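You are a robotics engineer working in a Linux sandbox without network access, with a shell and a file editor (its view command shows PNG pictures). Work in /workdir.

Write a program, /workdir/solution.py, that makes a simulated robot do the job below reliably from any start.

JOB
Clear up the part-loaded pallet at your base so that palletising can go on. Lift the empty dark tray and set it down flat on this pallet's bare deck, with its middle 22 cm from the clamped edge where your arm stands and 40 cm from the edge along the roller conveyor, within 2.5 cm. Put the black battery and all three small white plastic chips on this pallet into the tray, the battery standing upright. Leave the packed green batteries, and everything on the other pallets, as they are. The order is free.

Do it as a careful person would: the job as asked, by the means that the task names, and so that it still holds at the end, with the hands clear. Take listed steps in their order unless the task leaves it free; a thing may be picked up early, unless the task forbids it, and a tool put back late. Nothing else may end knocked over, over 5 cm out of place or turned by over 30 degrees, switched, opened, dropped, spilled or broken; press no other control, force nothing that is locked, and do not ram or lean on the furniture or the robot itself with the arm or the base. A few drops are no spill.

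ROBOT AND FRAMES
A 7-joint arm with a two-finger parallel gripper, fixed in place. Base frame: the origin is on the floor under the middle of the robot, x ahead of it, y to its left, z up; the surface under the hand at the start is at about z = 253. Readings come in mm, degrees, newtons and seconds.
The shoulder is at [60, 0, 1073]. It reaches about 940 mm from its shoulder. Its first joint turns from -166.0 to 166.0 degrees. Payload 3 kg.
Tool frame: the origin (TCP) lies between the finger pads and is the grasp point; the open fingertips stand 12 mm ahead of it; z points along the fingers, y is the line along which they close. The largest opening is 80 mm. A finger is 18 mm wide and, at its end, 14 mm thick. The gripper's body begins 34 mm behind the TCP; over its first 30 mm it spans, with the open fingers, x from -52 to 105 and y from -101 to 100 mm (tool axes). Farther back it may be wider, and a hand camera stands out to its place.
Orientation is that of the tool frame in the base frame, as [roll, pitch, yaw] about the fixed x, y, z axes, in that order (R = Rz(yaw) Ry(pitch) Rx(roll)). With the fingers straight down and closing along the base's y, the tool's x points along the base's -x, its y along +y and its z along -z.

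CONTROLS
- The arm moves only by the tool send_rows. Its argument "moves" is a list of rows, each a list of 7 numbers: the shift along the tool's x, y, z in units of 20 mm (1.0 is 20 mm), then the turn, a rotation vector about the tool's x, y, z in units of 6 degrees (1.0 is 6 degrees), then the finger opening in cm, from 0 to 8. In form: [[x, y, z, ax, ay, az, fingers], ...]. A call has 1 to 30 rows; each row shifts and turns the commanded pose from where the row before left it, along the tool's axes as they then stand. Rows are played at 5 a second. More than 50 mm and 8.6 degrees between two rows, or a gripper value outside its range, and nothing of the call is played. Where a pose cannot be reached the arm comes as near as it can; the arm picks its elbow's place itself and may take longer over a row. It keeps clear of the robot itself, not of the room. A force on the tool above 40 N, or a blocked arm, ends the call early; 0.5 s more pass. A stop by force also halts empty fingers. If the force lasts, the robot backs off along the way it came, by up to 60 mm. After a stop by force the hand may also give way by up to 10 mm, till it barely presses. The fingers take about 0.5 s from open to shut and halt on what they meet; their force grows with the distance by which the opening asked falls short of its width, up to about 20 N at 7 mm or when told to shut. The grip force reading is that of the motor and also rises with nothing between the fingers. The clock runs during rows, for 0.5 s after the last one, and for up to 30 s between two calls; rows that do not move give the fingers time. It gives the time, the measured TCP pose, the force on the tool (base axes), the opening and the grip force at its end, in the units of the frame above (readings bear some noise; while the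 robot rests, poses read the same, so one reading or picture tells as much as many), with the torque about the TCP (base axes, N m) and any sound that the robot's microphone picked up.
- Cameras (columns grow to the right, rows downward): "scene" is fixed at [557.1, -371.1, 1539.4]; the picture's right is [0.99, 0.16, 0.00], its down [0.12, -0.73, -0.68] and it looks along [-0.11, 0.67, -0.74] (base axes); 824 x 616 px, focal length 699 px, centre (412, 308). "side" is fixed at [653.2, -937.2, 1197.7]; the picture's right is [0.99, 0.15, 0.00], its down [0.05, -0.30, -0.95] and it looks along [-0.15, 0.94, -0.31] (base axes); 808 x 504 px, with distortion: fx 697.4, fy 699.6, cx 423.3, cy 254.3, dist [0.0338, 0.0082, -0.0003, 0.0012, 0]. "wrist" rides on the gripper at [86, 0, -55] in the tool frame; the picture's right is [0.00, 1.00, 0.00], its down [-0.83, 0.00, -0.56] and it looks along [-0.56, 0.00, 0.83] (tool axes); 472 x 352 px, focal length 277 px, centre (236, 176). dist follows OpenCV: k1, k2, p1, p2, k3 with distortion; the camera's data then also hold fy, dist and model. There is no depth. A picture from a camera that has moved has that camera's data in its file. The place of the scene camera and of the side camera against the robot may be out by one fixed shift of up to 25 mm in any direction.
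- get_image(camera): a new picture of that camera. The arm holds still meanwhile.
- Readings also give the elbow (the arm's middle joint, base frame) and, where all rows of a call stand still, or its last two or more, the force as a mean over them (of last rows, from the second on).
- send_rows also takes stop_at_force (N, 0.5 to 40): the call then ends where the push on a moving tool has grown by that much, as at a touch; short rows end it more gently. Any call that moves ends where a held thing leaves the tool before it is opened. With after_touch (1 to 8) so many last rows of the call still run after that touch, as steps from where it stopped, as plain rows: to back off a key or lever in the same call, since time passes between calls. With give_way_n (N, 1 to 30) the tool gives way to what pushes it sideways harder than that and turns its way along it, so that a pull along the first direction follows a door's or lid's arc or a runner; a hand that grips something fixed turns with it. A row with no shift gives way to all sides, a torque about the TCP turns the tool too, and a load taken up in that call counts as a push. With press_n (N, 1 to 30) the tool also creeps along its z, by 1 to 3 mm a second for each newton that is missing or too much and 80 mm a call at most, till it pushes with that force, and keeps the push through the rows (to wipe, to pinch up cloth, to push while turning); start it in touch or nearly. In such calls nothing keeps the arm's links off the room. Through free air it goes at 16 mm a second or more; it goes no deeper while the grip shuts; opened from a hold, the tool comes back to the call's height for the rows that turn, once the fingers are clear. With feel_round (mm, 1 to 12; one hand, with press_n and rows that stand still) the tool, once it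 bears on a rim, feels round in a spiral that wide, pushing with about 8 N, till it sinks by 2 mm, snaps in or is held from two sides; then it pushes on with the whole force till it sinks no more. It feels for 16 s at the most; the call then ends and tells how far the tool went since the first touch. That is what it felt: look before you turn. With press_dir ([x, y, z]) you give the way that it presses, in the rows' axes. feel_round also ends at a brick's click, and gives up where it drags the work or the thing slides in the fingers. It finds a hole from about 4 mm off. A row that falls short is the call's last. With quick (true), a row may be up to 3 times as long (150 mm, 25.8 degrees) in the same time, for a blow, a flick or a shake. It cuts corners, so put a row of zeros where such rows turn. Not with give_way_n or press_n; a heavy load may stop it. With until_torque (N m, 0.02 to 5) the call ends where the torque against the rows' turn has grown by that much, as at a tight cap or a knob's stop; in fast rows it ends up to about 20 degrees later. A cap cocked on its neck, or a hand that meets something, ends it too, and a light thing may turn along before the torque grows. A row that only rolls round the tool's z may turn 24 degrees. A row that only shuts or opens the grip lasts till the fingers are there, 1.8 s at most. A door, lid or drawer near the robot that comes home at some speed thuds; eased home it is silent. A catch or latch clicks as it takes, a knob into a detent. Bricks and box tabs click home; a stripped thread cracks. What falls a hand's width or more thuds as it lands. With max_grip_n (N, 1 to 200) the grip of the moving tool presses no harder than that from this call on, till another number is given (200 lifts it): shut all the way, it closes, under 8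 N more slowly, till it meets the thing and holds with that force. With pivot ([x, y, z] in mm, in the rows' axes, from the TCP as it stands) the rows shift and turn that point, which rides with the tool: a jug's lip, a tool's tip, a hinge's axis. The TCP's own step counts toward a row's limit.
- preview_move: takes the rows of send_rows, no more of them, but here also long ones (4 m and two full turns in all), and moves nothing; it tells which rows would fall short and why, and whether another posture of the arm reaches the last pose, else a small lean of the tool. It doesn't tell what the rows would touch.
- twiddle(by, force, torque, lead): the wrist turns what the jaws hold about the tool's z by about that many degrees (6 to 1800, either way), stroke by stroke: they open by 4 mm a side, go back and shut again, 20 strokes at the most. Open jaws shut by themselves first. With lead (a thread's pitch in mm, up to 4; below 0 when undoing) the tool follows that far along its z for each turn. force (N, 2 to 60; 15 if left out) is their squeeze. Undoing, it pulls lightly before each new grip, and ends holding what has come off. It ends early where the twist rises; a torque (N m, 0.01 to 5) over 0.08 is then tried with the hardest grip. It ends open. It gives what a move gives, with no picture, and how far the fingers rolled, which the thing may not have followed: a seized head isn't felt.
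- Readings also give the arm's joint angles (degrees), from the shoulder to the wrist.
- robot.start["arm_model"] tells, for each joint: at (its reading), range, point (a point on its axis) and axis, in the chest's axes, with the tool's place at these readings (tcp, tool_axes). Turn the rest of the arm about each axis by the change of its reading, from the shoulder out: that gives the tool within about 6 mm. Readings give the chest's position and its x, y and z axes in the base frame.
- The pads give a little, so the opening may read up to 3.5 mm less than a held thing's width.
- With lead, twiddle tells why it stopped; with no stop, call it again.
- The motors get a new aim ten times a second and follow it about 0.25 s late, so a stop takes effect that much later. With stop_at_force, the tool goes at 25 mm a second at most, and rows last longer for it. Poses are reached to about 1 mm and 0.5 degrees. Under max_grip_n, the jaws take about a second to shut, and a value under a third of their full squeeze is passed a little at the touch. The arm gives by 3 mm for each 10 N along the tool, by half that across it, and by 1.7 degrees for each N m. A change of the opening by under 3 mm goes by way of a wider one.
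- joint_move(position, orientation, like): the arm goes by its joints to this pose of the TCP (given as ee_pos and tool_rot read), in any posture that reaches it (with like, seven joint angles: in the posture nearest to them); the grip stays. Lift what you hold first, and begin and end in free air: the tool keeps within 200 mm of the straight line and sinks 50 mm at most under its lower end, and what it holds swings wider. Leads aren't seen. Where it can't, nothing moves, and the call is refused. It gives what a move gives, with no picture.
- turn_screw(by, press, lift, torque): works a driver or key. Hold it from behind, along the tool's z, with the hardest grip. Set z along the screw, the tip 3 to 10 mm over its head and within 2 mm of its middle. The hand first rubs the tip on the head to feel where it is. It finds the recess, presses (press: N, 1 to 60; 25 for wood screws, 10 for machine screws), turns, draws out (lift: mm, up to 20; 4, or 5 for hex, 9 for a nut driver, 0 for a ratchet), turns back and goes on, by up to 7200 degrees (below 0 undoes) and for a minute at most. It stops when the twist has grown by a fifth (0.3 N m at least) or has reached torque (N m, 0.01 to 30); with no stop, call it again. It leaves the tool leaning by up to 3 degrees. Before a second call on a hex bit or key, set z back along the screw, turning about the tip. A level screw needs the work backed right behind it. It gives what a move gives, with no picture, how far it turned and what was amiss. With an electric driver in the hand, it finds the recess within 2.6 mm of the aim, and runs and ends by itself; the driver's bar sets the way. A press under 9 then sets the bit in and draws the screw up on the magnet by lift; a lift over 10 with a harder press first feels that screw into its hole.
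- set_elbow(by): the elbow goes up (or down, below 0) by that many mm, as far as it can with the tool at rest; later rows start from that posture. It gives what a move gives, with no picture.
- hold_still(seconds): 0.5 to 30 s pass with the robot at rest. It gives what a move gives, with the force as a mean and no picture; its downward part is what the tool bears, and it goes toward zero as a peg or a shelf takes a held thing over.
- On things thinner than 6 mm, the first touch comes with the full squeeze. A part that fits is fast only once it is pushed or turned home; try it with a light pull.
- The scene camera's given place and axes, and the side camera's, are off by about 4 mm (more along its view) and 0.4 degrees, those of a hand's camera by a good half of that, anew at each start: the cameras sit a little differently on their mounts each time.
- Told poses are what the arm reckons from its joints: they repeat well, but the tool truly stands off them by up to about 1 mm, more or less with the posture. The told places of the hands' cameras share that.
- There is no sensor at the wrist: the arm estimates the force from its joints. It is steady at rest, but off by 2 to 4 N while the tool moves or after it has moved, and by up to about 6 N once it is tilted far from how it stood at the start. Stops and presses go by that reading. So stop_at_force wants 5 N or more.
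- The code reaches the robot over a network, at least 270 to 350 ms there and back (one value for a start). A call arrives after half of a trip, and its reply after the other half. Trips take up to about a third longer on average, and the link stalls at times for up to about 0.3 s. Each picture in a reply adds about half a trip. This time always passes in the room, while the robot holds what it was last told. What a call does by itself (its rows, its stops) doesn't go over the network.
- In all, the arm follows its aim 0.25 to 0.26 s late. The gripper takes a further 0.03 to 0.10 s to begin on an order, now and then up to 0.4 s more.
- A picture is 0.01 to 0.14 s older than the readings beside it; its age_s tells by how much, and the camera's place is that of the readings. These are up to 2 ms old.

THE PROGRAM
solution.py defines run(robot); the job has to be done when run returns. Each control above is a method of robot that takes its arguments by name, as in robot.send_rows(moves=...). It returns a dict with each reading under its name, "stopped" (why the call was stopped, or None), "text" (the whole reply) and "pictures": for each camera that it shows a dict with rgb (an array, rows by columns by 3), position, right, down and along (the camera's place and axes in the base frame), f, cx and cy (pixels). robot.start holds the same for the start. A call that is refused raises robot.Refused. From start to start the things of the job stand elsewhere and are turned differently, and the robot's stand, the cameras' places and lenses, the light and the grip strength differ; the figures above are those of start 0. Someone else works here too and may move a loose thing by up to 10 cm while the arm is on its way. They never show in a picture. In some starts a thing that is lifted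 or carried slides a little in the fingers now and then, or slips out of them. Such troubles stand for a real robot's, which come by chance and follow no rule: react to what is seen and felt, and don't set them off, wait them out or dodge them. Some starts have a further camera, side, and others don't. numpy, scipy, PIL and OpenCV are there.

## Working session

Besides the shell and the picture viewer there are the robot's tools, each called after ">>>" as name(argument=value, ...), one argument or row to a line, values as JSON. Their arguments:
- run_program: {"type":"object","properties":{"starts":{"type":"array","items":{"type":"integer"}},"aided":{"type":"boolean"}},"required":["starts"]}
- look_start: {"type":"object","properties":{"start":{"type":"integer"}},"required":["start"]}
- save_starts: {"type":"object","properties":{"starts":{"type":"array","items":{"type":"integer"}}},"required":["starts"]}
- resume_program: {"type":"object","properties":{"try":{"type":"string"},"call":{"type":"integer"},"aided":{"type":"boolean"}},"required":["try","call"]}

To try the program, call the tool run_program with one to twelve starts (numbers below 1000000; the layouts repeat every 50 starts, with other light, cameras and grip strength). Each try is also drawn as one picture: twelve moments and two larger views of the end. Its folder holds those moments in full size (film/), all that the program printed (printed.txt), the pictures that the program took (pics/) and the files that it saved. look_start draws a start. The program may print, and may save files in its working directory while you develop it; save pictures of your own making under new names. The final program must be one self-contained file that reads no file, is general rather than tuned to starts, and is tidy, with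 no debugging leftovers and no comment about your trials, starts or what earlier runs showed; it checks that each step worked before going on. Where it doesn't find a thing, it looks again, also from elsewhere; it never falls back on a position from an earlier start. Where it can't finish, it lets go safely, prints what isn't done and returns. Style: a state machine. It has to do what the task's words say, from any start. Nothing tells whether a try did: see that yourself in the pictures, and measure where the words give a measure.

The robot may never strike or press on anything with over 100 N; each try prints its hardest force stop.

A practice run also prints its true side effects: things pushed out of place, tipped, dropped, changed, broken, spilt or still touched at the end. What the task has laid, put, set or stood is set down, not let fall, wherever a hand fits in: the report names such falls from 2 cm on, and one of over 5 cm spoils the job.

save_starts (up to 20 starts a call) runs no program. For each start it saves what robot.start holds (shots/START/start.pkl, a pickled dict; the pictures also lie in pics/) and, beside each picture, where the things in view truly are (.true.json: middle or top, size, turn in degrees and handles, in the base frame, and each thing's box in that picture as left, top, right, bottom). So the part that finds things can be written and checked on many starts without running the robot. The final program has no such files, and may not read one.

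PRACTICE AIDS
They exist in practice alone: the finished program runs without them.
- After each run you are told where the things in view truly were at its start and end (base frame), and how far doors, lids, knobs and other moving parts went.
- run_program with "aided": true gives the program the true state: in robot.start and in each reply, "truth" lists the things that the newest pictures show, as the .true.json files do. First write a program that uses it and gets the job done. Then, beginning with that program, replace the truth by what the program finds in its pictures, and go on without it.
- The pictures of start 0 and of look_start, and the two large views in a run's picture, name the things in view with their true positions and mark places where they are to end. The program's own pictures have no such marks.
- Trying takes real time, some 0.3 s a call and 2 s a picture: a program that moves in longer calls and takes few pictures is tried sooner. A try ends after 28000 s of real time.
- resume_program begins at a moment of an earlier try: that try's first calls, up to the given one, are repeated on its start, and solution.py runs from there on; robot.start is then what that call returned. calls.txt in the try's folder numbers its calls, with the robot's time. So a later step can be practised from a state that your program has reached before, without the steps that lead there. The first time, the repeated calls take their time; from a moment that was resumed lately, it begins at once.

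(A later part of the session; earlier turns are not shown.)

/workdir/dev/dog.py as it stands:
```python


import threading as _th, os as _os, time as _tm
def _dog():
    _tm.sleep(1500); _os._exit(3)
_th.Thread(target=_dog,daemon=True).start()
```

View /workdir/runs/022_start5/film.png

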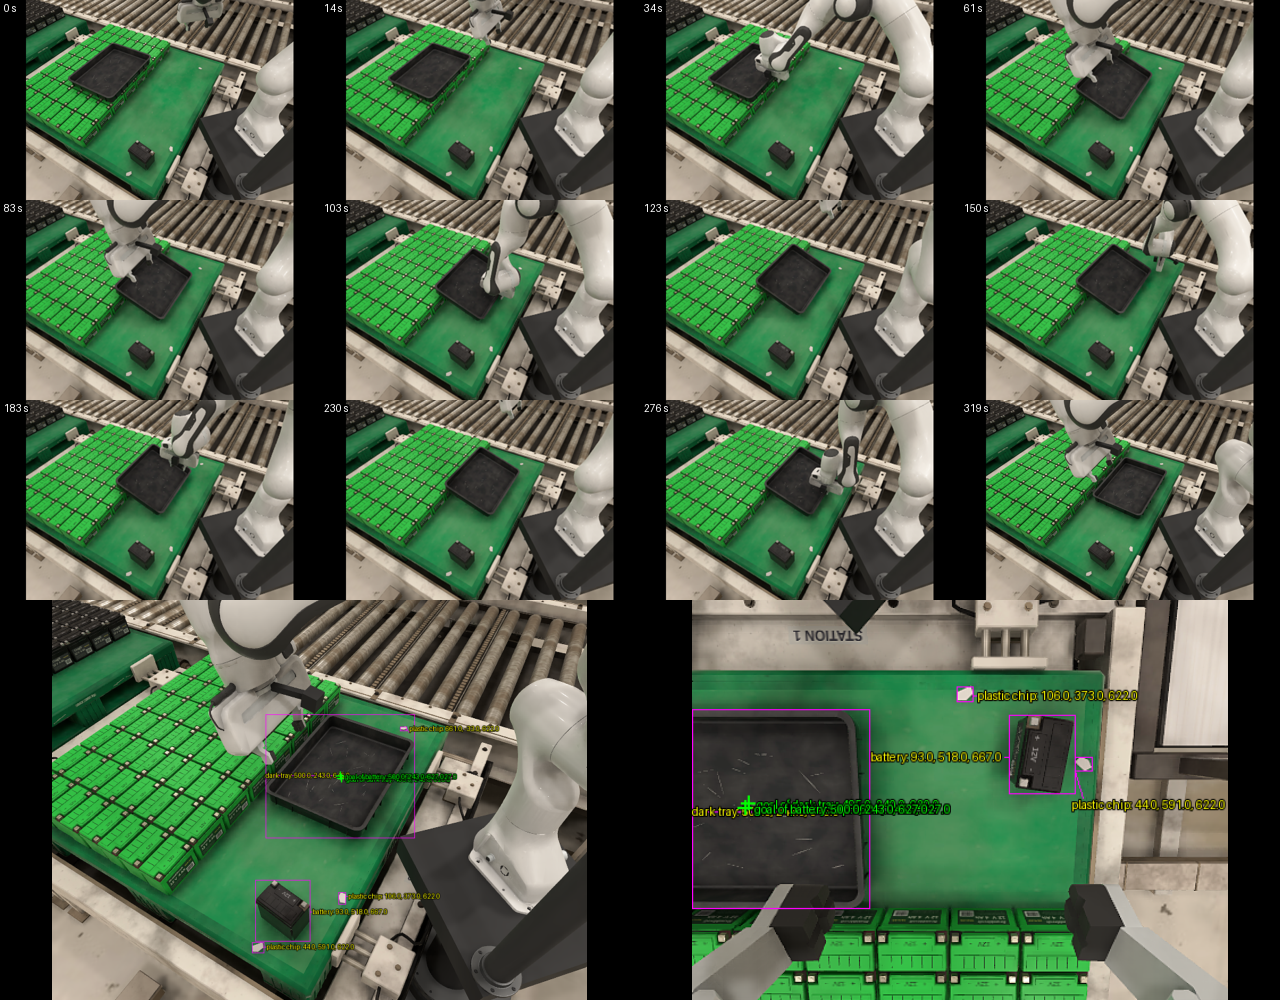

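```bash
cd /workdir && wc -l src/*.py && cat dev/mk.sh && cat src/1_geometry.py
```

```text
  243 src/1_geometry.py
  279 src/2_vision.py
  146 src/3_arm.py
  294 src/4_plan.py
  338 src/5_job.py
 1300 total
cd /workdir; cat src/*.py dev/hook.py dev/dog.py > solution.py; python3 -c "
import ast;ast.parse(open('solution.py').read())"; python3 -m pyflakes solution.py 2>/dev/null
"""Clear the part-loaded pallet at the robot's base.

The job runs as a state machine (class Job): find the pallet, survey it, move aside
what lies in the tray's place, lift the empty tray over, then load the battery and
the chips into it and check the result.

All planning is done in the pallet frame, in mm and degrees: its origin is the corner
between the clamped edge and the conveyor edge, x runs from the clamped edge into the
pallet, y from the conveyor edge along the clamped one, and z is height over the floor.
"""
import copy
import enum
import itertools
from dataclasses import dataclass, replace

import cv2
import numpy as np
from scipy import ndimage
from scipy.spatial.transform import Rotation

# The task.
GOAL = np.array([220.0, 400.0])
GOAL_TOLERANCE = 25.0
CHIP_COUNT = 3

# The station.
DECK_Z = 620.0
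DECK_WIDTH = 992.0
DECK_BEVEL = 3.0
BARE_DEPTH = 407.0          # from the clamped edge to the packed batteries
PACK_TOP = 705.0
PACK_EDGE = np.array([BARE_DEPTH, 0.0, PACK_TOP])
PACK_SPAN = (55.0, 975.0)
CLAMP_TOP = 642.0
CLAMPS_AT = (200.0, 840.0)
POST_TOP = 1010.0

# The things: length, width, height.
TRAY_SIZE = (416.0, 310.0, 50.0)
TRAY_RIM = 11.0             # width of the rim's flange
TRAY_WALL_INSET = 6.5       # from the rim's outer edge to the middle of the wall
TRAY_FLOOR = 3.0
BATTERY_SIZE = (103.0, 65.0, 94.0)
BATTERY_LID = (97.0, 59.0, 92.0)   # the outline of its top as seen from above
TERMINAL_AT = (42.0, 24.0)         # from its middle, along and across
CHIP_SIZE = (30.0, 20.0, 4.0)

# The robot.
TIP = 12.0                  # fingertips ahead of the TCP
FULL_OPENING = 80.0
CHIP_OPENING = 44.0
TRAY_OPENING = 50.0
RAKE_OPENING = 8.0
HAND_LENGTH = 210.0         # from the TCP back to the wrist
WRIST_OFFSET = 88.0
WRIST_REACH = (225.0, 705.0)
TWIST_MIDDLE = 45.0         # the hand's heading against the arm's bearing, at mid range
TWIST_RANGE = 150.0
UPRIGHT_POSTURE = (20.0, 0.0, 100.0, 0.0, 85.0, -25.0)   # joints two to seven
SHOULDER_AHEAD = 60.0
SHOULDER_OVER_STAND = 333.0
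STAND_CENTRE, STAND_SIZE = (-20.0, 40.0), (370.0, 360.0)
CAMERA_AT = np.array([86.0, 0.0, -55.0])
CAMERA_AXES = np.array([[0.0, 1.0, 0.0], [-0.827, 0.0, -0.562], [-0.562, 0.0, 0.827]])

# Grips and distances.
TRAY_PINCH = 19.0           # height of the TCP over the tray's foot
BATTERY_DEPTHS = (26.0, 17.0, 9.0, 2.0)   # of the TCP under the battery's top
FIRM_DEPTH = 15.0
CHIP_SQUEEZE = 6.0
FULL_SQUEEZE = 200.0
SURE_PINCH = 15.0           # the highest cost at which a chip is pinched without raking it clear
RAKE_STROKE = 95.0
TRAVEL_Z = 800.0
FREE_Z = 1000.0             # above this the arm may change its posture
CARRY_LIFT = 12.0
CHIP_RELEASE = 6.0          # over the tray's floor, which keeps the hand off the rim
LEAST_ROOM = 3.0
GOOD_ROOM = 10.0
OPEN_ROOM = 115.0           # round a chip, for the hand to stand over it in any heading


# --------------------------------------------------------------------------- geometry

def wrap(angle, period=360.0):
    return (angle + period / 2) % period - period / 2


def turn2(angle):
    c, s = np.cos(np.radians(angle)), np.sin(np.radians(angle))
    return np.array([[c, -s], [s, c]])


def turn3(angle):
    return Rotation.from_euler("z", angle, degrees=True).as_matrix()


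def tip3(angle):
    """The turn about y that raises the x axis."""
    return Rotation.from_euler("y", -angle, degrees=True).as_matrix()


def at_height(xy, z):
    xy = np.asarray(xy, float)
    return np.concatenate([xy, np.full(xy.shape[:-1] + (1,), z)], axis=-1)


def grid(x_range, y_range, step):
    """Points of a regular grid, indexed [x, y, coordinate]."""
    xs, ys = (np.arange(lo, hi + 1e-6, step) for lo, hi in (x_range, y_range))
    return np.stack(np.meshgrid(xs, ys, indexing="ij"), axis=-1)


def block(x_range, y_range, z_range, step=8.0):
    """Points on the surface of an axis-parallel block."""
    axes = [np.linspace(lo, hi, int(np.ceil((hi - lo) / step)) + 1)
            for lo, hi in (x_range, y_range, z_range)]
    points = np.stack(np.meshgrid(*axes, indexing="ij"), axis=-1).reshape(-1, 3)
    outer = (points == points.min(axis=0)) | (points == points.max(axis=0))
    return points[outer.any(axis=1)]


@dataclass(eq=False)
class Box:
    """An upright box: middle, direction of its length, size and the height of its foot."""
    xy: np.ndarray
    yaw: float
    size: tuple
    foot: float = DECK_Z

    @property
    def top(self):
        return self.foot + self.size[2]

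    def grown(self, by):
        length, width, height = self.size
        return replace(self, size=(length + 2 * by, width + 2 * by, height + by))

    def world(self, local):
        return self.xy + np.asarray(local, float) @ turn2(self.yaw).T

    def gap(self, xy):
        """How far points lie outside the footprint; below zero inside it."""
        local = (np.asarray(xy, float) - self.xy) @ turn2(self.yaw)
        return (np.abs(local) - np.array(self.size[:2]) / 2).max(axis=-1)

    def outline(self, count=9, share=1.0):
        """Points along the four sides of the footprint, and the outward normals there."""
        half = np.array(self.size[:2]) / 2
        along = np.linspace(-share, share, count)[:, None]
        sides = np.array([[1.0, 0.0], [0.0, 1.0], [-1.0, 0.0], [0.0, -1.0]])
        local = np.concatenate([(n + along * n[::-1]) * half for n in sides])
        return self.world(local), np.repeat(sides, count, axis=0) @ turn2(self.yaw).T

    def gap_to(self, other):
        return min(self.gap(other.outline()[0]).min(), other.gap(self.outline()[0]).min())

    def meets(self, eye, rays, grow):
        """Which rays from the eye run into the box, grown by so much all round."""
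        half = np.array(self.size) / 2
        start = (eye - [*self.xy, self.foot + half[2]]) @ turn3(self.yaw)
        rays = rays @ turn3(self.yaw) + 1e-9
        ends = [(side * (half + grow) - start) / rays for side in (-1, 1)]
        return np.maximum(np.minimum(*ends).max(axis=-1), 0) < np.maximum(*ends).min(axis=-1)

    def corners(self, grow=0.0):
        half = np.array(self.size[:2]) / 2 + grow
        xy = self.world(half * [[1, 1], [1, -1], [-1, -1], [-1, 1]])
        return np.concatenate([at_height(xy, self.foot), at_height(xy, self.top)])


def span(x_range, y_range, top):
    """The box over the given ranges that reaches from the deck up to the given height."""
    low, high = np.array([x_range, y_range], float).T
    return Box((low + high) / 2, 0.0, (*(high - low), top - DECK_Z))


@dataclass(eq=False)
class Pose:
    """The TCP, the direction the hand's camera faces, and the fingers' lean that way."""
    xyz: np.ndarray
    heading: float
    lean: float = 0.0

    def __post_init__(self):
        self.xyz = np.array(self.xyz, float)

    @property
    def axes(self):
        return turn3(self.heading) @ tip3(self.lean) @ np.diag([-1.0, 1.0, -1.0])

    @property
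    def vector(self):
        return np.array([*self.xyz, self.heading, self.lean])

    @staticmethod
    def of(vector):
        return Pose(vector[:3], vector[3], vector[4])

    def raised(self, height):
        return replace(self, xyz=self.xyz + [0.0, 0.0, height])

    def at_z(self, z):
        return self.raised(z - self.xyz[2])

    def place(self, tool_points):
        return self.xyz + tool_points @ self.axes.T


@dataclass
class Frame:
    """Where the pallet frame lies in the base frame. It can be tipped about the pack's edge."""
    origin: np.ndarray
    yaw: float
    tip: float = 0.0

    @property
    def axes(self):
        return turn3(self.yaw) @ tip3(self.tip)

    def from_base(self, point):
        level = (np.asarray(point, float) - [*self.origin, 0.0]) @ turn3(self.yaw)
        return PACK_EDGE + (level - PACK_EDGE) @ tip3(self.tip)


def finger_blocks(opening):
    """Ranges in the tool frame of each finger's tip and shaft."""
    half = opening / 2
    for side in (-1, 1):
        yield (-9, 9), sorted([side * half, side * (half + 14)]), (-8, TIP)
        yield (-11, 11), sorted([side * half, side * (half + 27)]), (-34, -8)


HAND_BODY = np.concatenate([
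    block((-22, 22), (-101, 101), (-50, -34)),
    block((-28, 28), (-101, 101), (-80, -50)),
    block((-32, 32), (-101, 104), (-140, -80), 16),
    block((-54, -30), (-14, 14), (-90, -50)),
    block((75, 110), (-16, 16), (-90, -50)),
    block((30, 80), (-6, 6), (-108, -70)),
    block((-46, 46), (-46, 46), (-250, -108), 24),
])
WRIST_BODY = block((-62, 62), (-62, 62), (-66, 66), 24)
```

```bash
cd /workdir && cat src/2_vision.py
```

```text
# ----------------------------------------------------------------------------- vision

class View:
    """A picture, split into green, dark and white, with its camera's place."""

    def __init__(self, picture, opening=None):
        """The opening is given for the hand's camera, so that the fingers are left out."""
        self.picture = picture
        self.axes = np.array([picture["right"], picture["down"], picture["along"]], float)
        rgb = cv2.GaussianBlur(np.asarray(picture["rgb"], np.float32), (0, 0), 0.6)
        self.value = value = rgb.max(axis=2)
        excess = (rgb[..., 1] - np.maximum(rgb[..., 0], rgb[..., 2])) / (rgb[..., 1] + 12)
        self.green = np.clip((excess - 0.10) / 0.12, 0, 1)
        plainly_green = value[self.green > 0.9]
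        level = (np.median(plainly_green) if plainly_green.size > 0.03 * value.size
                 else 2.5 * np.median(value))
        self.lit = np.clip((value / level - 0.40) / 0.4, 0, 1)
        light = np.clip((value / level - 0.70) / 0.2, 0, 1)
        self.dark = (1 - self.green) * (1 - light)
        self.white = (1 - self.green) * light
        self.seen = np.ones(value.shape, np.float32)
        if opening is not None:
            for ranges in finger_blocks(opening):
                corners = np.array(list(itertools.product(*ranges)), float)
                self._fill(self.seen, self._pixels((corners - CAMERA_AT) @ CAMERA_AXES.T))
            self.seen = cv2.erode(self.seen, np.ones((17, 17), np.uint8))

    @staticmethod
    def _fill(mask, pixels):
        hull = cv2.convexHull(np.clip(pixels, -5000, 5000).round().astype(np.int32))
        cv2.fillConvexPoly(mask, hull, 0)

    def _pixels(self, rays):
        depth = np.maximum(rays[..., 2:], 1e-3)
        centre = np.array([self.picture["cx"], self.picture["cy"]]) - 0.5
        return rays[..., :2] / depth * self.picture["f"] + centre

    def project(self, frame, points):
        eye = frame.from_base(self.picture["position"])
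        return self._pixels((points - eye) @ (self.axes @ frame.axes).T)

    def sample(self, layer, frame, points):
        """A layer's values where a 2-D array of points shows; zero outside the picture."""
        pixels = np.clip(self.project(frame, points), -9, 9000).astype(np.float32)
        return cv2.remap(layer, pixels[..., 0], pixels[..., 1], cv2.INTER_LINEAR)

    def _shows(self, frame, box):
        """The pixels that look at a box."""
        rows, columns = np.indices(self.seen.shape) + 0.5
        rays = np.stack([columns - self.picture["cx"], rows - self.picture["cy"],
                         np.full(rows.shape, self.picture["f"])], axis=-1)
        eye = frame.from_base(self.picture["position"])
        return box.meets(eye, rays @ self.axes @ frame.axes, 3.0)

    def within(self, frame, box):
        """This view, cut down to the part that shows the box."""
        view = copy.copy(self)
        view.seen = self.seen * self._shows(frame, box)
        return view

    def without(self, frame, boxes):
        """This view, less the parts that show these boxes."""
        view = copy.copy(self)
        for box in boxes:
            view.seen = view.seen * ~self._shows(frame, box)
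        return view


def evidence(views, layer, frame, points):
    """Per point +1 where the views show that colour, -1 where not, 0 where none sees it."""
    total = weight = 0.0
    for view in views:
        seen = view.sample(view.seen, frame, points)
        total = total + seen * (2 * view.sample(getattr(view, layer), frame, points) - 1)
        weight = weight + seen
    return (total / np.maximum(weight, 1.0)).astype(np.float32)


def best_match(views, layer, frame, z, template, template_at, centres, yaws, step):
    """Slide and turn a template over the plane at z; gives its score, place and yaw.

    The template's first cell lies at template_at from the place sought, and
    centres tells the ranges of x and y of that place as a function of the yaw.
    """
    best = (-np.inf, None, None)
    weights = (template / np.abs(template).sum()).astype(np.float32)
    extent = (np.array(template.shape) - 1) * step
    for yaw in yaws:
        low, high = centres(yaw)
        cells = grid(*zip(low + template_at, high + template_at + extent), step)
        found = evidence(views, layer, frame, at_height(cells @ turn2(yaw).T, z))
        scores = cv2.matchTemplate(found, weights, cv2.TM_CCORR)
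        index = np.unravel_index(scores.argmax(), scores.shape)
        if scores[index] > best[0]:
            best = (scores[index], turn2(yaw) @ (low + np.array(index) * step), yaw)
    return best


def fit_edges(views, layer, frame, z, points, normals, reach, tolerance):
    """Find where a colour ends near the given points of an outline.

    Only edges whose side face is turned away from the camera are used.
    Gives the shift and the turn about the origin that lay the outline on those edges,
    and which points agree with that; None if the edges don't fix both.
    """
    offsets = np.linspace(-reach, reach, 81)
    probes = at_height(points[:, None] + offsets[:, None] * normals[:, None], z)
    index, moved = [], []
    for view in views:
        values = view.sample(getattr(view, layer), frame, probes)
        seen = view.sample(view.seen, frame, probes) > 0.9
        running = np.cumsum((values - 0.5) * seen, axis=1)
        edge, peak = running.argmax(axis=1), running.max(axis=1)
        eye = frame.from_base(view.picture["position"])
        hidden_side = ((eye[:2] - points) * normals).sum(axis=1) < 0.05 * (eye[2] - z)
        unbroken = seen[np.arange(len(points)), np.minimum(edge + 1, len(offsets) - 1)]
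        sharp = hidden_side & unbroken & (peak > 3) & (peak - running[:, -1] > 3)
        index += list(np.flatnonzero(sharp))
        moved += list(offsets[edge[sharp]] + reach / 80)
    if len(index) < 8:
        return None
    middle = points.mean(axis=0)
    arms, normals, moved = points[index] - middle, normals[index], np.array(moved)
    radius = np.abs(arms).max()
    lever = (arms[:, 0] * normals[:, 1] - arms[:, 1] * normals[:, 0]) / radius
    rows = np.column_stack([normals, lever])
    weights = np.ones(len(moved))
    for scale in np.geomspace(reach, tolerance, 10):
        step = np.linalg.lstsq(rows * weights[:, None], moved * weights, rcond=None)[0]
        weights = 1 / (1 + ((rows @ step - moved) / scale) ** 2)
    close = np.abs(rows @ step - moved) < tolerance
    if close.sum() < 8 or np.linalg.svd(rows[close], compute_uv=False)[-1] < 0.7:
        return None
    turn = np.degrees(step[2] / radius)
    agree = np.isin(np.arange(len(points)), np.array(index)[close])
    return middle + step[:2] - turn2(turn) @ middle, turn, agree


def rough_pallet(views):
    """The pallet frame to a few cm: a green deck with three edges, the robot at the middle one."""
    step, at = 20.0, np.array([-100.0, -100.0])
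    cells = grid((-100, 700), (-100, DECK_WIDTH + 100), step)
    x, y = cells[..., 0], cells[..., 1]
    deck = (x >= 0) & (y >= 0) & (y <= DECK_WIDTH)
    template = np.where(deck, np.where(x < BARE_DEPTH, 1.0, 0.3), -2.0 * (x < BARE_DEPTH))
    corner_range = np.array([150.0, -1000.0]), np.array([550.0, -100.0])
    _, origin, yaw = best_match(views, "green", Frame(np.zeros(2), 0.0), DECK_Z,
                                template, at, lambda _: corner_range,
                                np.arange(-120, 121, 2.5), step)
    return Frame(origin, yaw)


def refine_pallet(views, frame):
    """The pallet frame from the deck's clamped edge and both side edges, or None."""
    along, across = np.linspace(40, DECK_WIDTH - 40, 40), np.linspace(40, 320, 20)
    points = np.array([(DECK_BEVEL, y) for y in along] + [(x, 0) for x in across]
                      + [(x, DECK_WIDTH) for x in across], float)
    normals = np.array([(-1, 0)] * 40 + [(0, -1)] * 20 + [(0, 1)] * 20, float)
    for reach in (110.0, 50.0, 20.0):
        fit = fit_edges(views, "green", frame, DECK_Z, points, normals, reach, 12.0)
        if fit is None:
            return None
        shift, turn, agree = fit
        frame = Frame(frame.origin + turn2(frame.yaw) @ shift, frame.yaw + turn)
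    return frame if min(agree[:40].mean(), agree[40:60].mean()) > 0.5 else None


def centres_within(x_range, y_range):
    region = np.array(list(itertools.product(x_range, y_range)), float)
    return lambda yaw: ((region @ turn2(yaw)).min(axis=0), (region @ turn2(yaw)).max(axis=0))


def snap_to_edges(views, frame, box, reaches, tolerance):
    """The box laid on the edges of a dark top close by, or None."""
    for reach in reaches:
        fit = fit_edges(views, "dark", frame, box.top, *box.outline(20, 0.8), reach, tolerance)
        if fit is None:
            return None
        shift, turn, _ = fit
        box = replace(box, xy=turn2(turn) @ box.xy + shift, yaw=box.yaw + turn)
    return box


def find_dark_box(views, frame, size, foot, x_range, y_range, yaws):
    """The box with a dark top that stands within the ranges, or None; first how well it fits."""
    step = size[1] / 22
    half = np.array(size[:2]) / 2
    cells = grid(*zip(-half - 3.5 * step, half + 3.5 * step), step)
    depth = (half - np.abs(cells)).min(axis=-1)
    template = np.where(depth < 0, -1.0, np.where(depth < 4 * step, 1.0, 0.3))
    score, xy, yaw = best_match(views, "dark", frame, foot + size[2], template, cells[0, 0],
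                                centres_within(x_range, y_range), yaws, step)
    box = snap_to_edges(views, frame, Box(xy, yaw, size, foot),
                        (2 * step + 6, step + 6), 2 + step / 2)
    note("dark box", size[0], foot, score, box)
    if box is None or score < 0.5:
        return 0.0, None
    footprint = at_height(box.world(grid(*zip(-0.8 * half, 0.8 * half), step)), foot)
    note("  lit under", (evidence(views, "lit", frame, footprint) > 0).mean())
    if (evidence(views, "lit", frame, footprint) > 0).mean() > 0.25:
        return 0.0, None
    return score, box


def find_leaning_tray(views, frame, tip):
    """The tray that leans from the deck on the pack's edge at about this angle, as above.

    It is given as a tall upright box whose near wall stands where the tray's own does.
    """
    half = TRAY_SIZE[1] / 2
    x = BARE_DEPTH - (PACK_TOP - DECK_Z) / np.sin(np.radians(tip)) + half - TRAY_RIM
    score, tray = find_dark_box(views, replace(frame, tip=tip), TRAY_SIZE, PACK_TOP,
                                (x - 25, x + 25), (250, 750), np.arange(66, 115, 3))
    if tray is None:
        return 0.0, None
    inward = turn2(tray.yaw - 90) @ [half - TRAY_WALL_INSET, 0.0]
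    wall = at_height(tray.xy - inward, PACK_TOP + TRAY_SIZE[2] / 2)
    wall = PACK_EDGE + tip3(tip) @ (wall - PACK_EDGE)
    size = (*TRAY_SIZE[:2], TRAY_SIZE[2] + 2 * half * np.sin(np.radians(tip)))
    return score, Box(wall[:2] + inward, tray.yaw, size, DECK_Z + 2 * TRAY_FLOOR)


def find_battery_in(tray, views, frame):
    """The battery standing in the tray, or None. Dark on dark, only its terminals show."""
    step, (along, across) = 2.0, TERMINAL_AT
    foot = tray.foot + TRAY_FLOOR
    z = foot + BATTERY_LID[2]
    cells = grid((-along - 16, along + 16), (-16, 16), step)
    off = np.hypot(np.abs(cells[..., 0]) - along, cells[..., 1])
    spots, rings = off < 4.1, (off > 10) & (off < 15)
    corners = tray.corners()
    region = centres_within(*zip(corners.min(axis=0)[:2], corners.max(axis=0)[:2]))
    views = [view.within(frame, replace(tray, size=(*tray.size[:2], BATTERY_SIZE[2])))
             for view in views]
    score, xy, yaw = best_match(views, "white", frame, z, spots / spots.sum() - rings / rings.sum(),
                                cells[0, 0], region, np.arange(0, 180, 3), step)
    note("terminals", score, xy, yaw)
    if score < 0.6 or tray.gap(xy) > 0:
        return None
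    # The plus terminal sits on a lighter pad, which tells on which side of them the lid is.
    pads = [at_height(xy + (grid((-9, 9), (-9, 9), 1.0) + [side * along, 0]) @ turn2(yaw).T, z)
            for side in (-1, 1)]
    plus, minus = (evidence(views, "lit", frame, pad).mean() for pad in pads)
    note("  pads", plus, minus)
    yaw += 0 if plus > minus else 180
    return Box(xy + turn2(yaw) @ [0.0, across], yaw, BATTERY_SIZE, foot)


def find_chips(view, frame, floor, contrast):
    """Flakes on top of the given box that are not green and so many times as bright as it.

    Gives each with its area in square mm.
    """
    corners = floor.corners(grow=12.0)
    cells = grid(*zip(corners.min(axis=0)[:2], corners.max(axis=0)[:2]), 1.0)
    points = at_height(cells, floor.top + CHIP_SIZE[2])
    eye = frame.from_base(view.picture["position"])
    steep = np.linalg.norm(cells - eye[:2], axis=-1) < 1.4 * (eye[2] - floor.top)
    seen = (view.sample(view.seen, frame, points) > 0.9) & steep & (floor.gap(cells) < 0)
    if not seen.any():
        return []
    value, green = (view.sample(layer, frame, points) for layer in (view.value, view.green))
    white = (value > contrast * np.median(value[seen])) & (green < 0.4) & seen
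    disc = cv2.getStructuringElement(cv2.MORPH_ELLIPSE, (11, 11))
    solid = cv2.morphologyEx(white.astype(np.uint8), cv2.MORPH_OPEN, disc, borderValue=0)
    labels, count = ndimage.label(solid)
    yaws = np.arange(0, 180, 3.0)
    chips = []
    for label in range(1, count + 1):
        blob = (labels == label).astype(np.uint8)
        ring = cv2.dilate(blob, disc, iterations=2) > cv2.dilate(blob, disc)
        xy = cells[blob > 0]
        widths = [np.ptp(xy @ turn2(yaw)[:, 1]) for yaw in yaws]
        if len(xy) > 130 and max(widths) < 65 and (seen & ~white)[ring].mean() > 0.5:
            chip = Box(xy.mean(axis=0), yaws[np.argmin(widths)], CHIP_SIZE, floor.top)
            chips.append((len(xy), chip))
    return chips
```

```bash
cd /workdir && cat src/3_arm.py src/4_plan.py
```

```text
# ------------------------------------------------------------------------------- arm

class Trouble(Exception):
    """A step did not go as planned."""


class Arm:
    """Moves the hand through poses in the pallet frame and keeps the last reading."""

    def __init__(self, robot):
        self.robot = robot
        self.reading = robot.start
        self.frame = Frame(np.zeros(2), 0.0)
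        self.opening = FULL_OPENING

    @property
    def width(self):
        return self.reading["gripper_width"]

    @property
    def load(self):
        return -self.reading["force"][2]

    @property
    def shoulder(self):
        chest = np.array(self.reading["chest position"])
        return self.frame.from_base(chest + [SHOULDER_AHEAD, 0.0, 0.0])

    @property
    def axes(self):
        in_base = Rotation.from_euler("xyz", self.reading["tool_rot"], degrees=True)
        return turn3(-self.frame.yaw) @ in_base.as_matrix()

    @property
    def pose(self):
        axes = self.axes
        heading = np.degrees(np.arctan2(-axes[0, 1], axes[1, 1]))
        lean = np.degrees(np.arctan2(turn3(heading)[:, 0] @ axes[:, 2], -axes[2, 2]))
        return self.unwound(Pose(self.frame.from_base(self.reading["ee_pos"]), heading, lean))

    def wrist(self, pose):
        fingers = pose.axes[:, 2]
        back = pose.xyz - HAND_LENGTH * fingers
        inward = self.shoulder - back
        inward -= (inward @ fingers) * fingers
        return back + WRIST_OFFSET * inward / np.linalg.norm(inward)

    def twist(self, pose):
        """How far the last joint stands from the middle of its range."""
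        x, y, _ = pose.xyz - HAND_LENGTH * pose.axes[:, 2] - self.shoulder
        return wrap(pose.heading - np.degrees(np.arctan2(y, x)) - TWIST_MIDDLE)

    def unwound(self, pose):
        """The same pose, its heading counted so that no turn crosses the last joint's stop."""
        x, y, _ = pose.xyz - HAND_LENGTH * pose.axes[:, 2] - self.shoulder
        bearing = np.degrees(np.arctan2(y, x))
        return replace(pose, heading=bearing + TWIST_MIDDLE + self.twist(pose))

    def within_reach(self, pose, margin=0.0):
        stretch = np.linalg.norm(self.wrist(pose) - self.shoulder)
        return (WRIST_REACH[0] + margin < stretch < WRIST_REACH[1] - margin
                and abs(self.twist(pose)) < TWIST_RANGE - margin)

    def _between(self, path, step, turn):
        """The path from the present pose on, cut into steps."""
        poses, last = [], self.pose.vector
        for goal in path:
            goal = self.unwound(goal).vector
            count = max(np.linalg.norm(goal[:3] - last[:3]) / step,
                        np.linalg.norm(goal[3:] - last[3:]) / turn)
            poses += map(Pose.of, np.linspace(last, goal, int(count) + 2)[1:])
            last = goal
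        return poses

    def _rows(self, poses):
        rows, xyz, axes = [], self.pose.xyz, self.axes
        for pose in poses:
            shift = axes.T @ (pose.xyz - xyz)
            spin = Rotation.from_matrix(axes.T @ pose.axes).as_rotvec(degrees=True)
            rows.append([*map(float, shift / 20), *map(float, spin / 6), self.opening / 10])
            xyz, axes = pose.xyz, pose.axes
        return rows

    def _play(self, path, step, **options):
        """Follow a path; tells whether it was played to its end."""
        poses = self._between(path, step, 7.0)
        for first in range(0, len(poses), 30):
            part = poses[first:first + 30]
            self.reading = self.robot.send_rows(moves=self._rows(part), **options)
            if self.reading["stopped"]:
                return False
            if np.linalg.norm(self.pose.xyz - part[-1].xyz) > 8:
                raise Trouble("the arm fell short of its aim")
        return True

    def move(self, *path, step=40.0):
        if not self._play(path, step):
            raise Trouble(f"a move was cut short: {self.reading['stopped']}")

    def brush(self, *path):
        """Move in light touch with the deck; it does no harm if the move ends early."""
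        self._play(path, 8.0)

    def feel(self, *path, force, step=5.0):
        """Move slowly and stop at a touch; tells whether there was one."""
        touched = not self._play(path, step, stop_at_force=force)
        if touched and self.opening == 0 and self.width < 1.0:
            raise Trouble("the held thing slipped out")
        return touched

    def over(self, goal):
        """The way of the empty hand: up, across above everything, and down to the goal."""
        ends = [pose.at_z(max(pose.xyz[2], TRAVEL_Z)) for pose in (self.pose, goal)]
        return [*ends, goal]

    def can_follow(self, path):
        reply = self.robot.preview_move(moves=self._rows(self._between(path, 200.0, 30.0)))
        return "would fall short" not in reply

    def set_fingers(self, opening, squeeze=FULL_SQUEEZE):
        self.opening = opening
        self.reading = self.robot.send_rows(moves=[[0, 0, 0, 0, 0, 0, opening / 10]] * 4,
                                            max_grip_n=squeeze)

    def keep_elbow_up(self):
        out = (self.wrist(self.pose) - self.shoulder)[:2]
        elbow = (self.frame.from_base(self.reading["elbow"]) - self.shoulder)[:2]
        x, y, z = self.reading["ee_pos"]
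        if z > FREE_Z and abs(self.reading["joint angles"][2]) > 50:
            bearing = float(np.degrees(np.arctan2(y, x - SHOULDER_AHEAD)))
            self.reading = self.robot.joint_move(position=[x, y, z],
                                                 orientation=list(self.reading["tool_rot"]),
                                                 like=[bearing, *UPRIGHT_POSTURE])
        elif abs(turn2(90) @ out @ elbow) > 90 * np.linalg.norm(out):
            self.reading = self.robot.set_elbow(by=300)

    def look(self):
        picture = self.robot.get_image(camera="wrist")["pictures"]["wrist"]
        return View(picture, self.width)

    def look_from(self, pose):
        self.move(*self.over(pose))
        self.keep_elbow_up()
        return self.look()


# --------------------------------------------------------------------------- planning

PACK = span((BARE_DEPTH, 1200), PACK_SPAN, PACK_TOP)
POST = span((0, 400), (DECK_WIDTH + 160, DECK_WIDTH + 400), POST_TOP)
CLAMPS = [span((-160, 0), (y - 70, y + 70), CLAMP_TOP) for y in CLAMPS_AT]
BARE_DECK = span((DECK_BEVEL, BARE_DEPTH), (0, DECK_WIDTH), DECK_Z)
GOAL_TRAY = Box(GOAL, 90.0, TRAY_SIZE)


def clearance(points, boxes):
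    """The least distance of the points from the boxes, each taken as reaching to the floor."""
    return min((np.maximum(box.gap(points[:, :2]), points[:, 2] - box.top).min() for box in boxes),
               default=np.inf)


def lift_needed(points, boxes, beside, below):
    """How far the points must rise to pass over the boxes."""
    lifts = [box.top + below - points[box.gap(points[:, :2]) < beside, 2].min(initial=np.inf)
             for box in boxes]
    return max(lifts)


def tray_walls(tray):
    length, width, height = tray.size
    thick = TRAY_RIM + 4
    return [Box(tray.world(side * middle), tray.yaw, (*size, height), tray.foot)
            for middle, size in ((np.array([0, width - thick]) / 2, (length, thick)),
                                 (np.array([length - thick, 0]) / 2, (thick, width)))
            for side in (-1, 1)]


def is_battery(thing):
    return thing.size == BATTERY_SIZE


def opening_for(thing):
    return FULL_OPENING if is_battery(thing) else CHIP_OPENING


@dataclass
class Scene:
    """The loose things as last seen."""
    tray: Box
    battery: Box
    chips: list

    @property
    def things(self):
        return [self.battery, *self.chips]

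    @property
    def loose(self):
        return [thing for thing in self.things if not self.loaded(thing)]

    def loaded(self, thing):
        return thing.foot > DECK_Z

    def tray_in_place(self):
        """While it is empty the tray is easily set right, so more is asked of it."""
        empty = len(self.loose) == len(self.things)
        tolerance = GOAL_TOLERANCE / 2 if empty else GOAL_TOLERANCE - 5
        return self.tray.foot == DECK_Z and np.linalg.norm(self.tray.xy - GOAL) < tolerance

    def crowded(self, thing):
        """Whether the battery, still on the deck, leaves the hand little room at this chip."""
        return (not is_battery(thing) and not self.loaded(self.battery)
                and self.battery.gap(thing.xy) < OPEN_ROOM)

    def left_to_do(self):
        chips = max(CHIP_COUNT, len(self.chips)) - sum(map(self.loaded, self.chips))
        steps = {"setting the tray in its place": not self.tray_in_place(),
                 "standing the battery in the tray": not self.loaded(self.battery),
                 f"putting {chips} of the chips into the tray": chips > 0}
        return [step for step, open_still in steps.items() if open_still]


@dataclass
class Errand:
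    """One thing's move: the hand's pose where it takes the thing and where it leaves it."""
    planner: "Planner"
    grasp: Pose
    release: Pose
    target: Box
    raking: bool = False

    @property
    def thing(self):
        return self.planner.thing

    @property
    def hover(self):
        """Where to look at the thing from; a backward rake would have the camera behind a wall."""
        share = 0.7 if self.raking and self.grasp.lean < 0 else 0.0
        pose = replace(self.grasp, xyz=(1 - share) * self.grasp.xyz + share * self.release.xyz)
        return pose.raised(85 if is_battery(self.thing) else 70)


class Planner:
    """Finds grasps, places and paths that keep the hand off everything else."""

    def __init__(self, arm, scene, thing):
        self.arm, self.scene, self.thing = arm, scene, thing
        self.others = [other for other in scene.things if other is not thing]
        stand = Box(arm.frame.from_base([*STAND_CENTRE, 0.0])[:2], -arm.frame.yaw,
                    (*STAND_SIZE, 0.0), arm.shoulder[2] - SHOULDER_OVER_STAND)
        self.chips = [other for other in self.others if not is_battery(other)]
        self.obstacles = [PACK, POST, *CLAMPS, stand, *tray_walls(scene.tray),
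                          *filter(is_battery, self.others)]
        self.fingers = np.concatenate([block(*ranges, 6.0)
                                       for ranges in finger_blocks(opening_for(thing))])

    def body(self, pose):
        return np.concatenate([pose.place(HAND_BODY), self.arm.wrist(pose) + WRIST_BODY])

    def hand(self, pose):
        return np.concatenate([self.body(pose), pose.place(self.fingers)])

    def room(self, pose, also=()):
        """The hand's clearance at a pose; it may come closer to chips than to the rest."""
        over_deck = self.body(pose)[:, 2].min() - DECK_Z
        from_chips = clearance(pose.place(self.fingers), self.chips) + GOOD_ROOM / 2
        return min(over_deck, from_chips, clearance(self.hand(pose), [*self.obstacles, *also]))

    def _chip_grasps(self):
        chip = self.thing
        for turn, lean in itertools.product(range(0, 360, 10), (0, 10, -10, 18, -20, -30, -37)):
            pose = Pose(np.zeros(3), chip.yaw + turn, lean)
            tips = pose.place(np.array([[x, 0.0, TIP] for x in np.linspace(-9, 9, 19)]))
            lowest = tips[:, 2].min()
            pinch = tips[tips[:, 2] < lowest + CHIP_SIZE[2] / 2, :2].mean(axis=0)
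            pose.xyz = np.array([*(chip.xy - pinch), chip.foot - lowest])
            # A chip squirts out of a pinch on its ends, and of a skew pinch by leaning fingers.
            skew = abs(wrap(turn, 180))
            yield 0.8 * abs(lean) + skew * (0.2 + 0.03 * abs(lean)) + max(0, skew - 45), pose

    def _battery_grasps(self):
        battery = self.thing
        for turn, lean, depth in itertools.product((0, 180), (0, 15, -15, -30), BATTERY_DEPTHS):
            pose = Pose([*battery.xy, battery.top - depth], battery.yaw + turn, lean)
            if clearance(self.body(pose), [battery]) > 5:
                yield 0.6 * abs(lean) + 1.5 * (BATTERY_DEPTHS[0] - depth), pose

    def grasps(self):
        """The possible grasps, each with its cost, the best first."""
        arm, rated = self.arm, []
        for cost, pose in self._battery_grasps() if is_battery(self.thing) else self._chip_grasps():
            if arm.within_reach(pose) and arm.within_reach(pose.at_z(TRAVEL_Z)):
                room = self.room(pose)
                cost += 4 * max(0.0, GOOD_ROOM - room) + 8 * (arm.twist(pose) / TWIST_RANGE) ** 4
                if room > LEAST_ROOM:
                    rated.append((cost, arm.unwound(pose)))
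        return sorted(rated, key=lambda entry: entry[0])

    def _way_to(self, spots):
        """The length of the way to each spot; one that passes the battery counts as longer."""
        ways = spots - self.thing.xy
        lengths = np.linalg.norm(ways, axis=1)
        if is_battery(self.thing):
            return lengths
        along = self.thing.xy + np.linspace(0, 1, 21)[:, None, None] * ways
        return lengths + 4 * np.maximum(0, 110 - self.scene.battery.gap(along).min(axis=0))

    def _tray_spots(self):
        """The battery belongs in the tray's middle, the chips at its ends."""
        scene = self.scene
        local = grid((-160, 160), (-100, 100), 20.0).reshape(-1, 2)
        if is_battery(self.thing):
            return scene.tray.world(local), 5 * np.linalg.norm(local, axis=1)
        if not scene.loaded(scene.battery):
            local = local[np.abs(local[:, 0]) > 100]
        return scene.tray.world(local), self._way_to(scene.tray.world(local))

    def _parking_spots(self):
        spots = grid((100, 300), (70, DECK_WIDTH - 80), 20.0).reshape(-1, 2)
        apart = 75 + self.thing.size[0] / 2
        free = (GOAL_TRAY.gap(spots) > apart) & (self.scene.tray.gap(spots) > apart)
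        spots = spots[free & (np.linalg.norm(spots - self.thing.xy, axis=1) > 50)]
        costs = self._way_to(spots)
        for chip in self.chips if is_battery(self.thing) else []:
            costs += 3 * np.maximum(0, OPEN_ROOM + 50 - chip.gap(spots))
        return spots, costs

    def place(self, grasp, into_tray):
        """The errand that takes the thing from this grasp to a free place, or None."""
        thing = self.thing
        spots, costs = self._tray_spots() if into_tray else self._parking_spots()
        if into_tray:
            floor, spacing, room = self.scene.tray.foot + TRAY_FLOOR, 15, LEAST_ROOM + 1
            also = [other.grown(GOOD_ROOM) for other in self.others if is_battery(other)]
        else:
            floor, spacing, room = DECK_Z, 45, 2 * GOOD_ROOM
            also = tray_walls(GOAL_TRAY)
        rise = floor - thing.foot + (0 if is_battery(thing) else CHIP_RELEASE if into_tray else 2)
        turns = np.arange(-180, 180, 22.5)
        costs = costs[:, None] + 0.4 * np.abs(turns)
        for index in np.argsort(costs, axis=None):
            xy, turn = spots[index // len(turns)], turns[index % len(turns)]
            target = Box(xy, thing.yaw + turn, thing.size, floor)
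            tcp = xy + turn2(turn) @ (grasp.xyz[:2] - thing.xy)
            pose = Pose([*tcp, grasp.xyz[2] + rise], grasp.heading + turn, grasp.lean)
            if (all(target.gap_to(other) > spacing for other in self.others)
                    and self.arm.within_reach(pose, margin=15) and self.room(pose, also) > room):
                return Errand(self, grasp, self.arm.unwound(pose), target)
        return None

    def _carries(self, grasps, into_tray):
        """A battery that is gripped by its very top only is just moved to where there is room."""
        thing = self.thing
        for grasp in grasps[:6]:
            firm = not is_battery(thing) or thing.top - grasp.xyz[2] >= FIRM_DEPTH
            errand = (into_tray and firm and self.place(grasp, True)) or self.place(grasp, False)
            if errand:
                yield errand

    def _openness(self, xy):
        """How free a chip would lie there; OPEN_ROOM is as free as need be."""
        if not self.arm.within_reach(Pose([*xy, DECK_Z + TIP], 90.0), margin=15):
            return 0.0
        return min(OPEN_ROOM, *(box.gap(xy) for box in self.obstacles), -2 * BARE_DECK.gap(xy),
                   *(2 * chip.gap(xy) for chip in self.chips))

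    def _rakes(self):
        """Strokes that push the chip into the open, by fingertips set down behind it.

        Where there is no room behind it they are set on its far side, and drag it.
        """
        arm, chip, rated = self.arm, self.thing, []
        for way in range(0, 360, 10):
            ahead = turn2(way)[:, 0]
            target = replace(chip, xy=chip.xy + (RAKE_STROKE - 10) * ahead)
            gain = self._openness(target.xy) - self._openness(chip.xy)
            stances = ([(way, lean) for lean in (0, -12, -25, -37)]
                       + [(way + 180, lean) for lean in (0, 10, 18, 26)])
            for (heading, lean), behind in itertools.product(stances, (20, 14, 7, 0)):
                pose = Pose(np.zeros(3), heading, lean)
                edge = max(pose.place(np.array([[-9, 0, TIP], [9, 0, TIP]])),
                           key=lambda point: point[:2] @ ahead)
                landing = chip.xy - behind * ahead
                pose.xyz = at_height(landing, DECK_Z) - edge
                if gain > 10 and BARE_DECK.gap(landing) < -3:
                    rated.append((0.3 * abs(lean) - 2 * behind - gain, pose, ahead, target))
        for _, pose, ahead, target in sorted(rated, key=lambda entry: entry[0]):
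            stroke = [Pose(pose.xyz + [*(length * ahead), 0.0], pose.heading, pose.lean)
                      for length in np.linspace(0, RAKE_STROKE, 5)]
            if all(arm.within_reach(step) and self.room(step) > LEAST_ROOM + 2 for step in stroke):
                yield Errand(self, stroke[0], stroke[-1], target, raking=True)

    def errands(self, into_tray):
        """Ways to take the thing into the tray, or else aside; the best first."""
        grasps = self.grasps()
        if not is_battery(self.thing) and not self.scene.loaded(self.thing):
            sure = [pose for cost, pose in grasps if cost <= SURE_PINCH]
            yield from self._carries(sure, into_tray)
            yield from itertools.islice(self._rakes(), 6)
        yield from self._carries([pose for _, pose in grasps], into_tray)

    def low_path(self, start, end):
        """A way that keeps the held thing just above whatever it passes.

        It leaves room for the battery to slide down to the fingertips.
        """
        thing = self.thing
        slide = max(0.0, thing.top - start.xyz[2] + TIP - 8) if is_battery(thing) else 0.0
        local = block(*[(-size / 2, size / 2) for size in thing.size[:2]], (-slide, thing.size[2]))
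        held = (np.column_stack([thing.world(local[:, :2]), thing.foot + local[:, 2]])
                - start.xyz) @ start.axes
        change = end.vector - start.vector
        count = int(max(np.linalg.norm(change[:3]) / 15, abs(change[3]) / 5)) + 2
        poses = [Pose.of(vector) for vector in np.linspace(start.vector, end.vector, count)]
        lifts = [lift_needed(np.concatenate([self.hand(pose), pose.place(held)]),
                             self.obstacles + self.chips, GOOD_ROOM, CARRY_LIFT) for pose in poses]
        lifts = ndimage.maximum_filter1d(np.maximum(lifts, CARRY_LIFT + slide), 3)
        ramps = lifts - 15.0 * np.abs(np.arange(count)[:, None] - np.arange(count))
        path = [pose.raised(lift) for pose, lift in zip(poses, ramps.max(axis=1))]
        return [*path, end.raised(CARRY_LIFT + slide)]


def tray_grasp(tray):
    """The pinch on the middle of the long wall that faces the robot."""
    across = wrap(tray.yaw - 90, 180)
    xy = tray.xy - turn2(across) @ [TRAY_SIZE[1] / 2 - TRAY_WALL_INSET, 0.0]
    return Pose([*xy, tray.foot + TRAY_PINCH], across + 90)


def tray_sag(width):
    """The angle at which the tray hangs: its wall levers the fingers apart."""
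    return max(0.0, np.degrees(np.arctan((width - 2.7) / 18)))


def far_edges(sag):
    """Reach and height, from the pinch, of the foot and the rim of the tray's far wall."""
    return np.array([[294.0, -TRAY_PINCH], [302.0, TRAY_SIZE[2] - TRAY_PINCH]]) @ turn2(-sag).T
```

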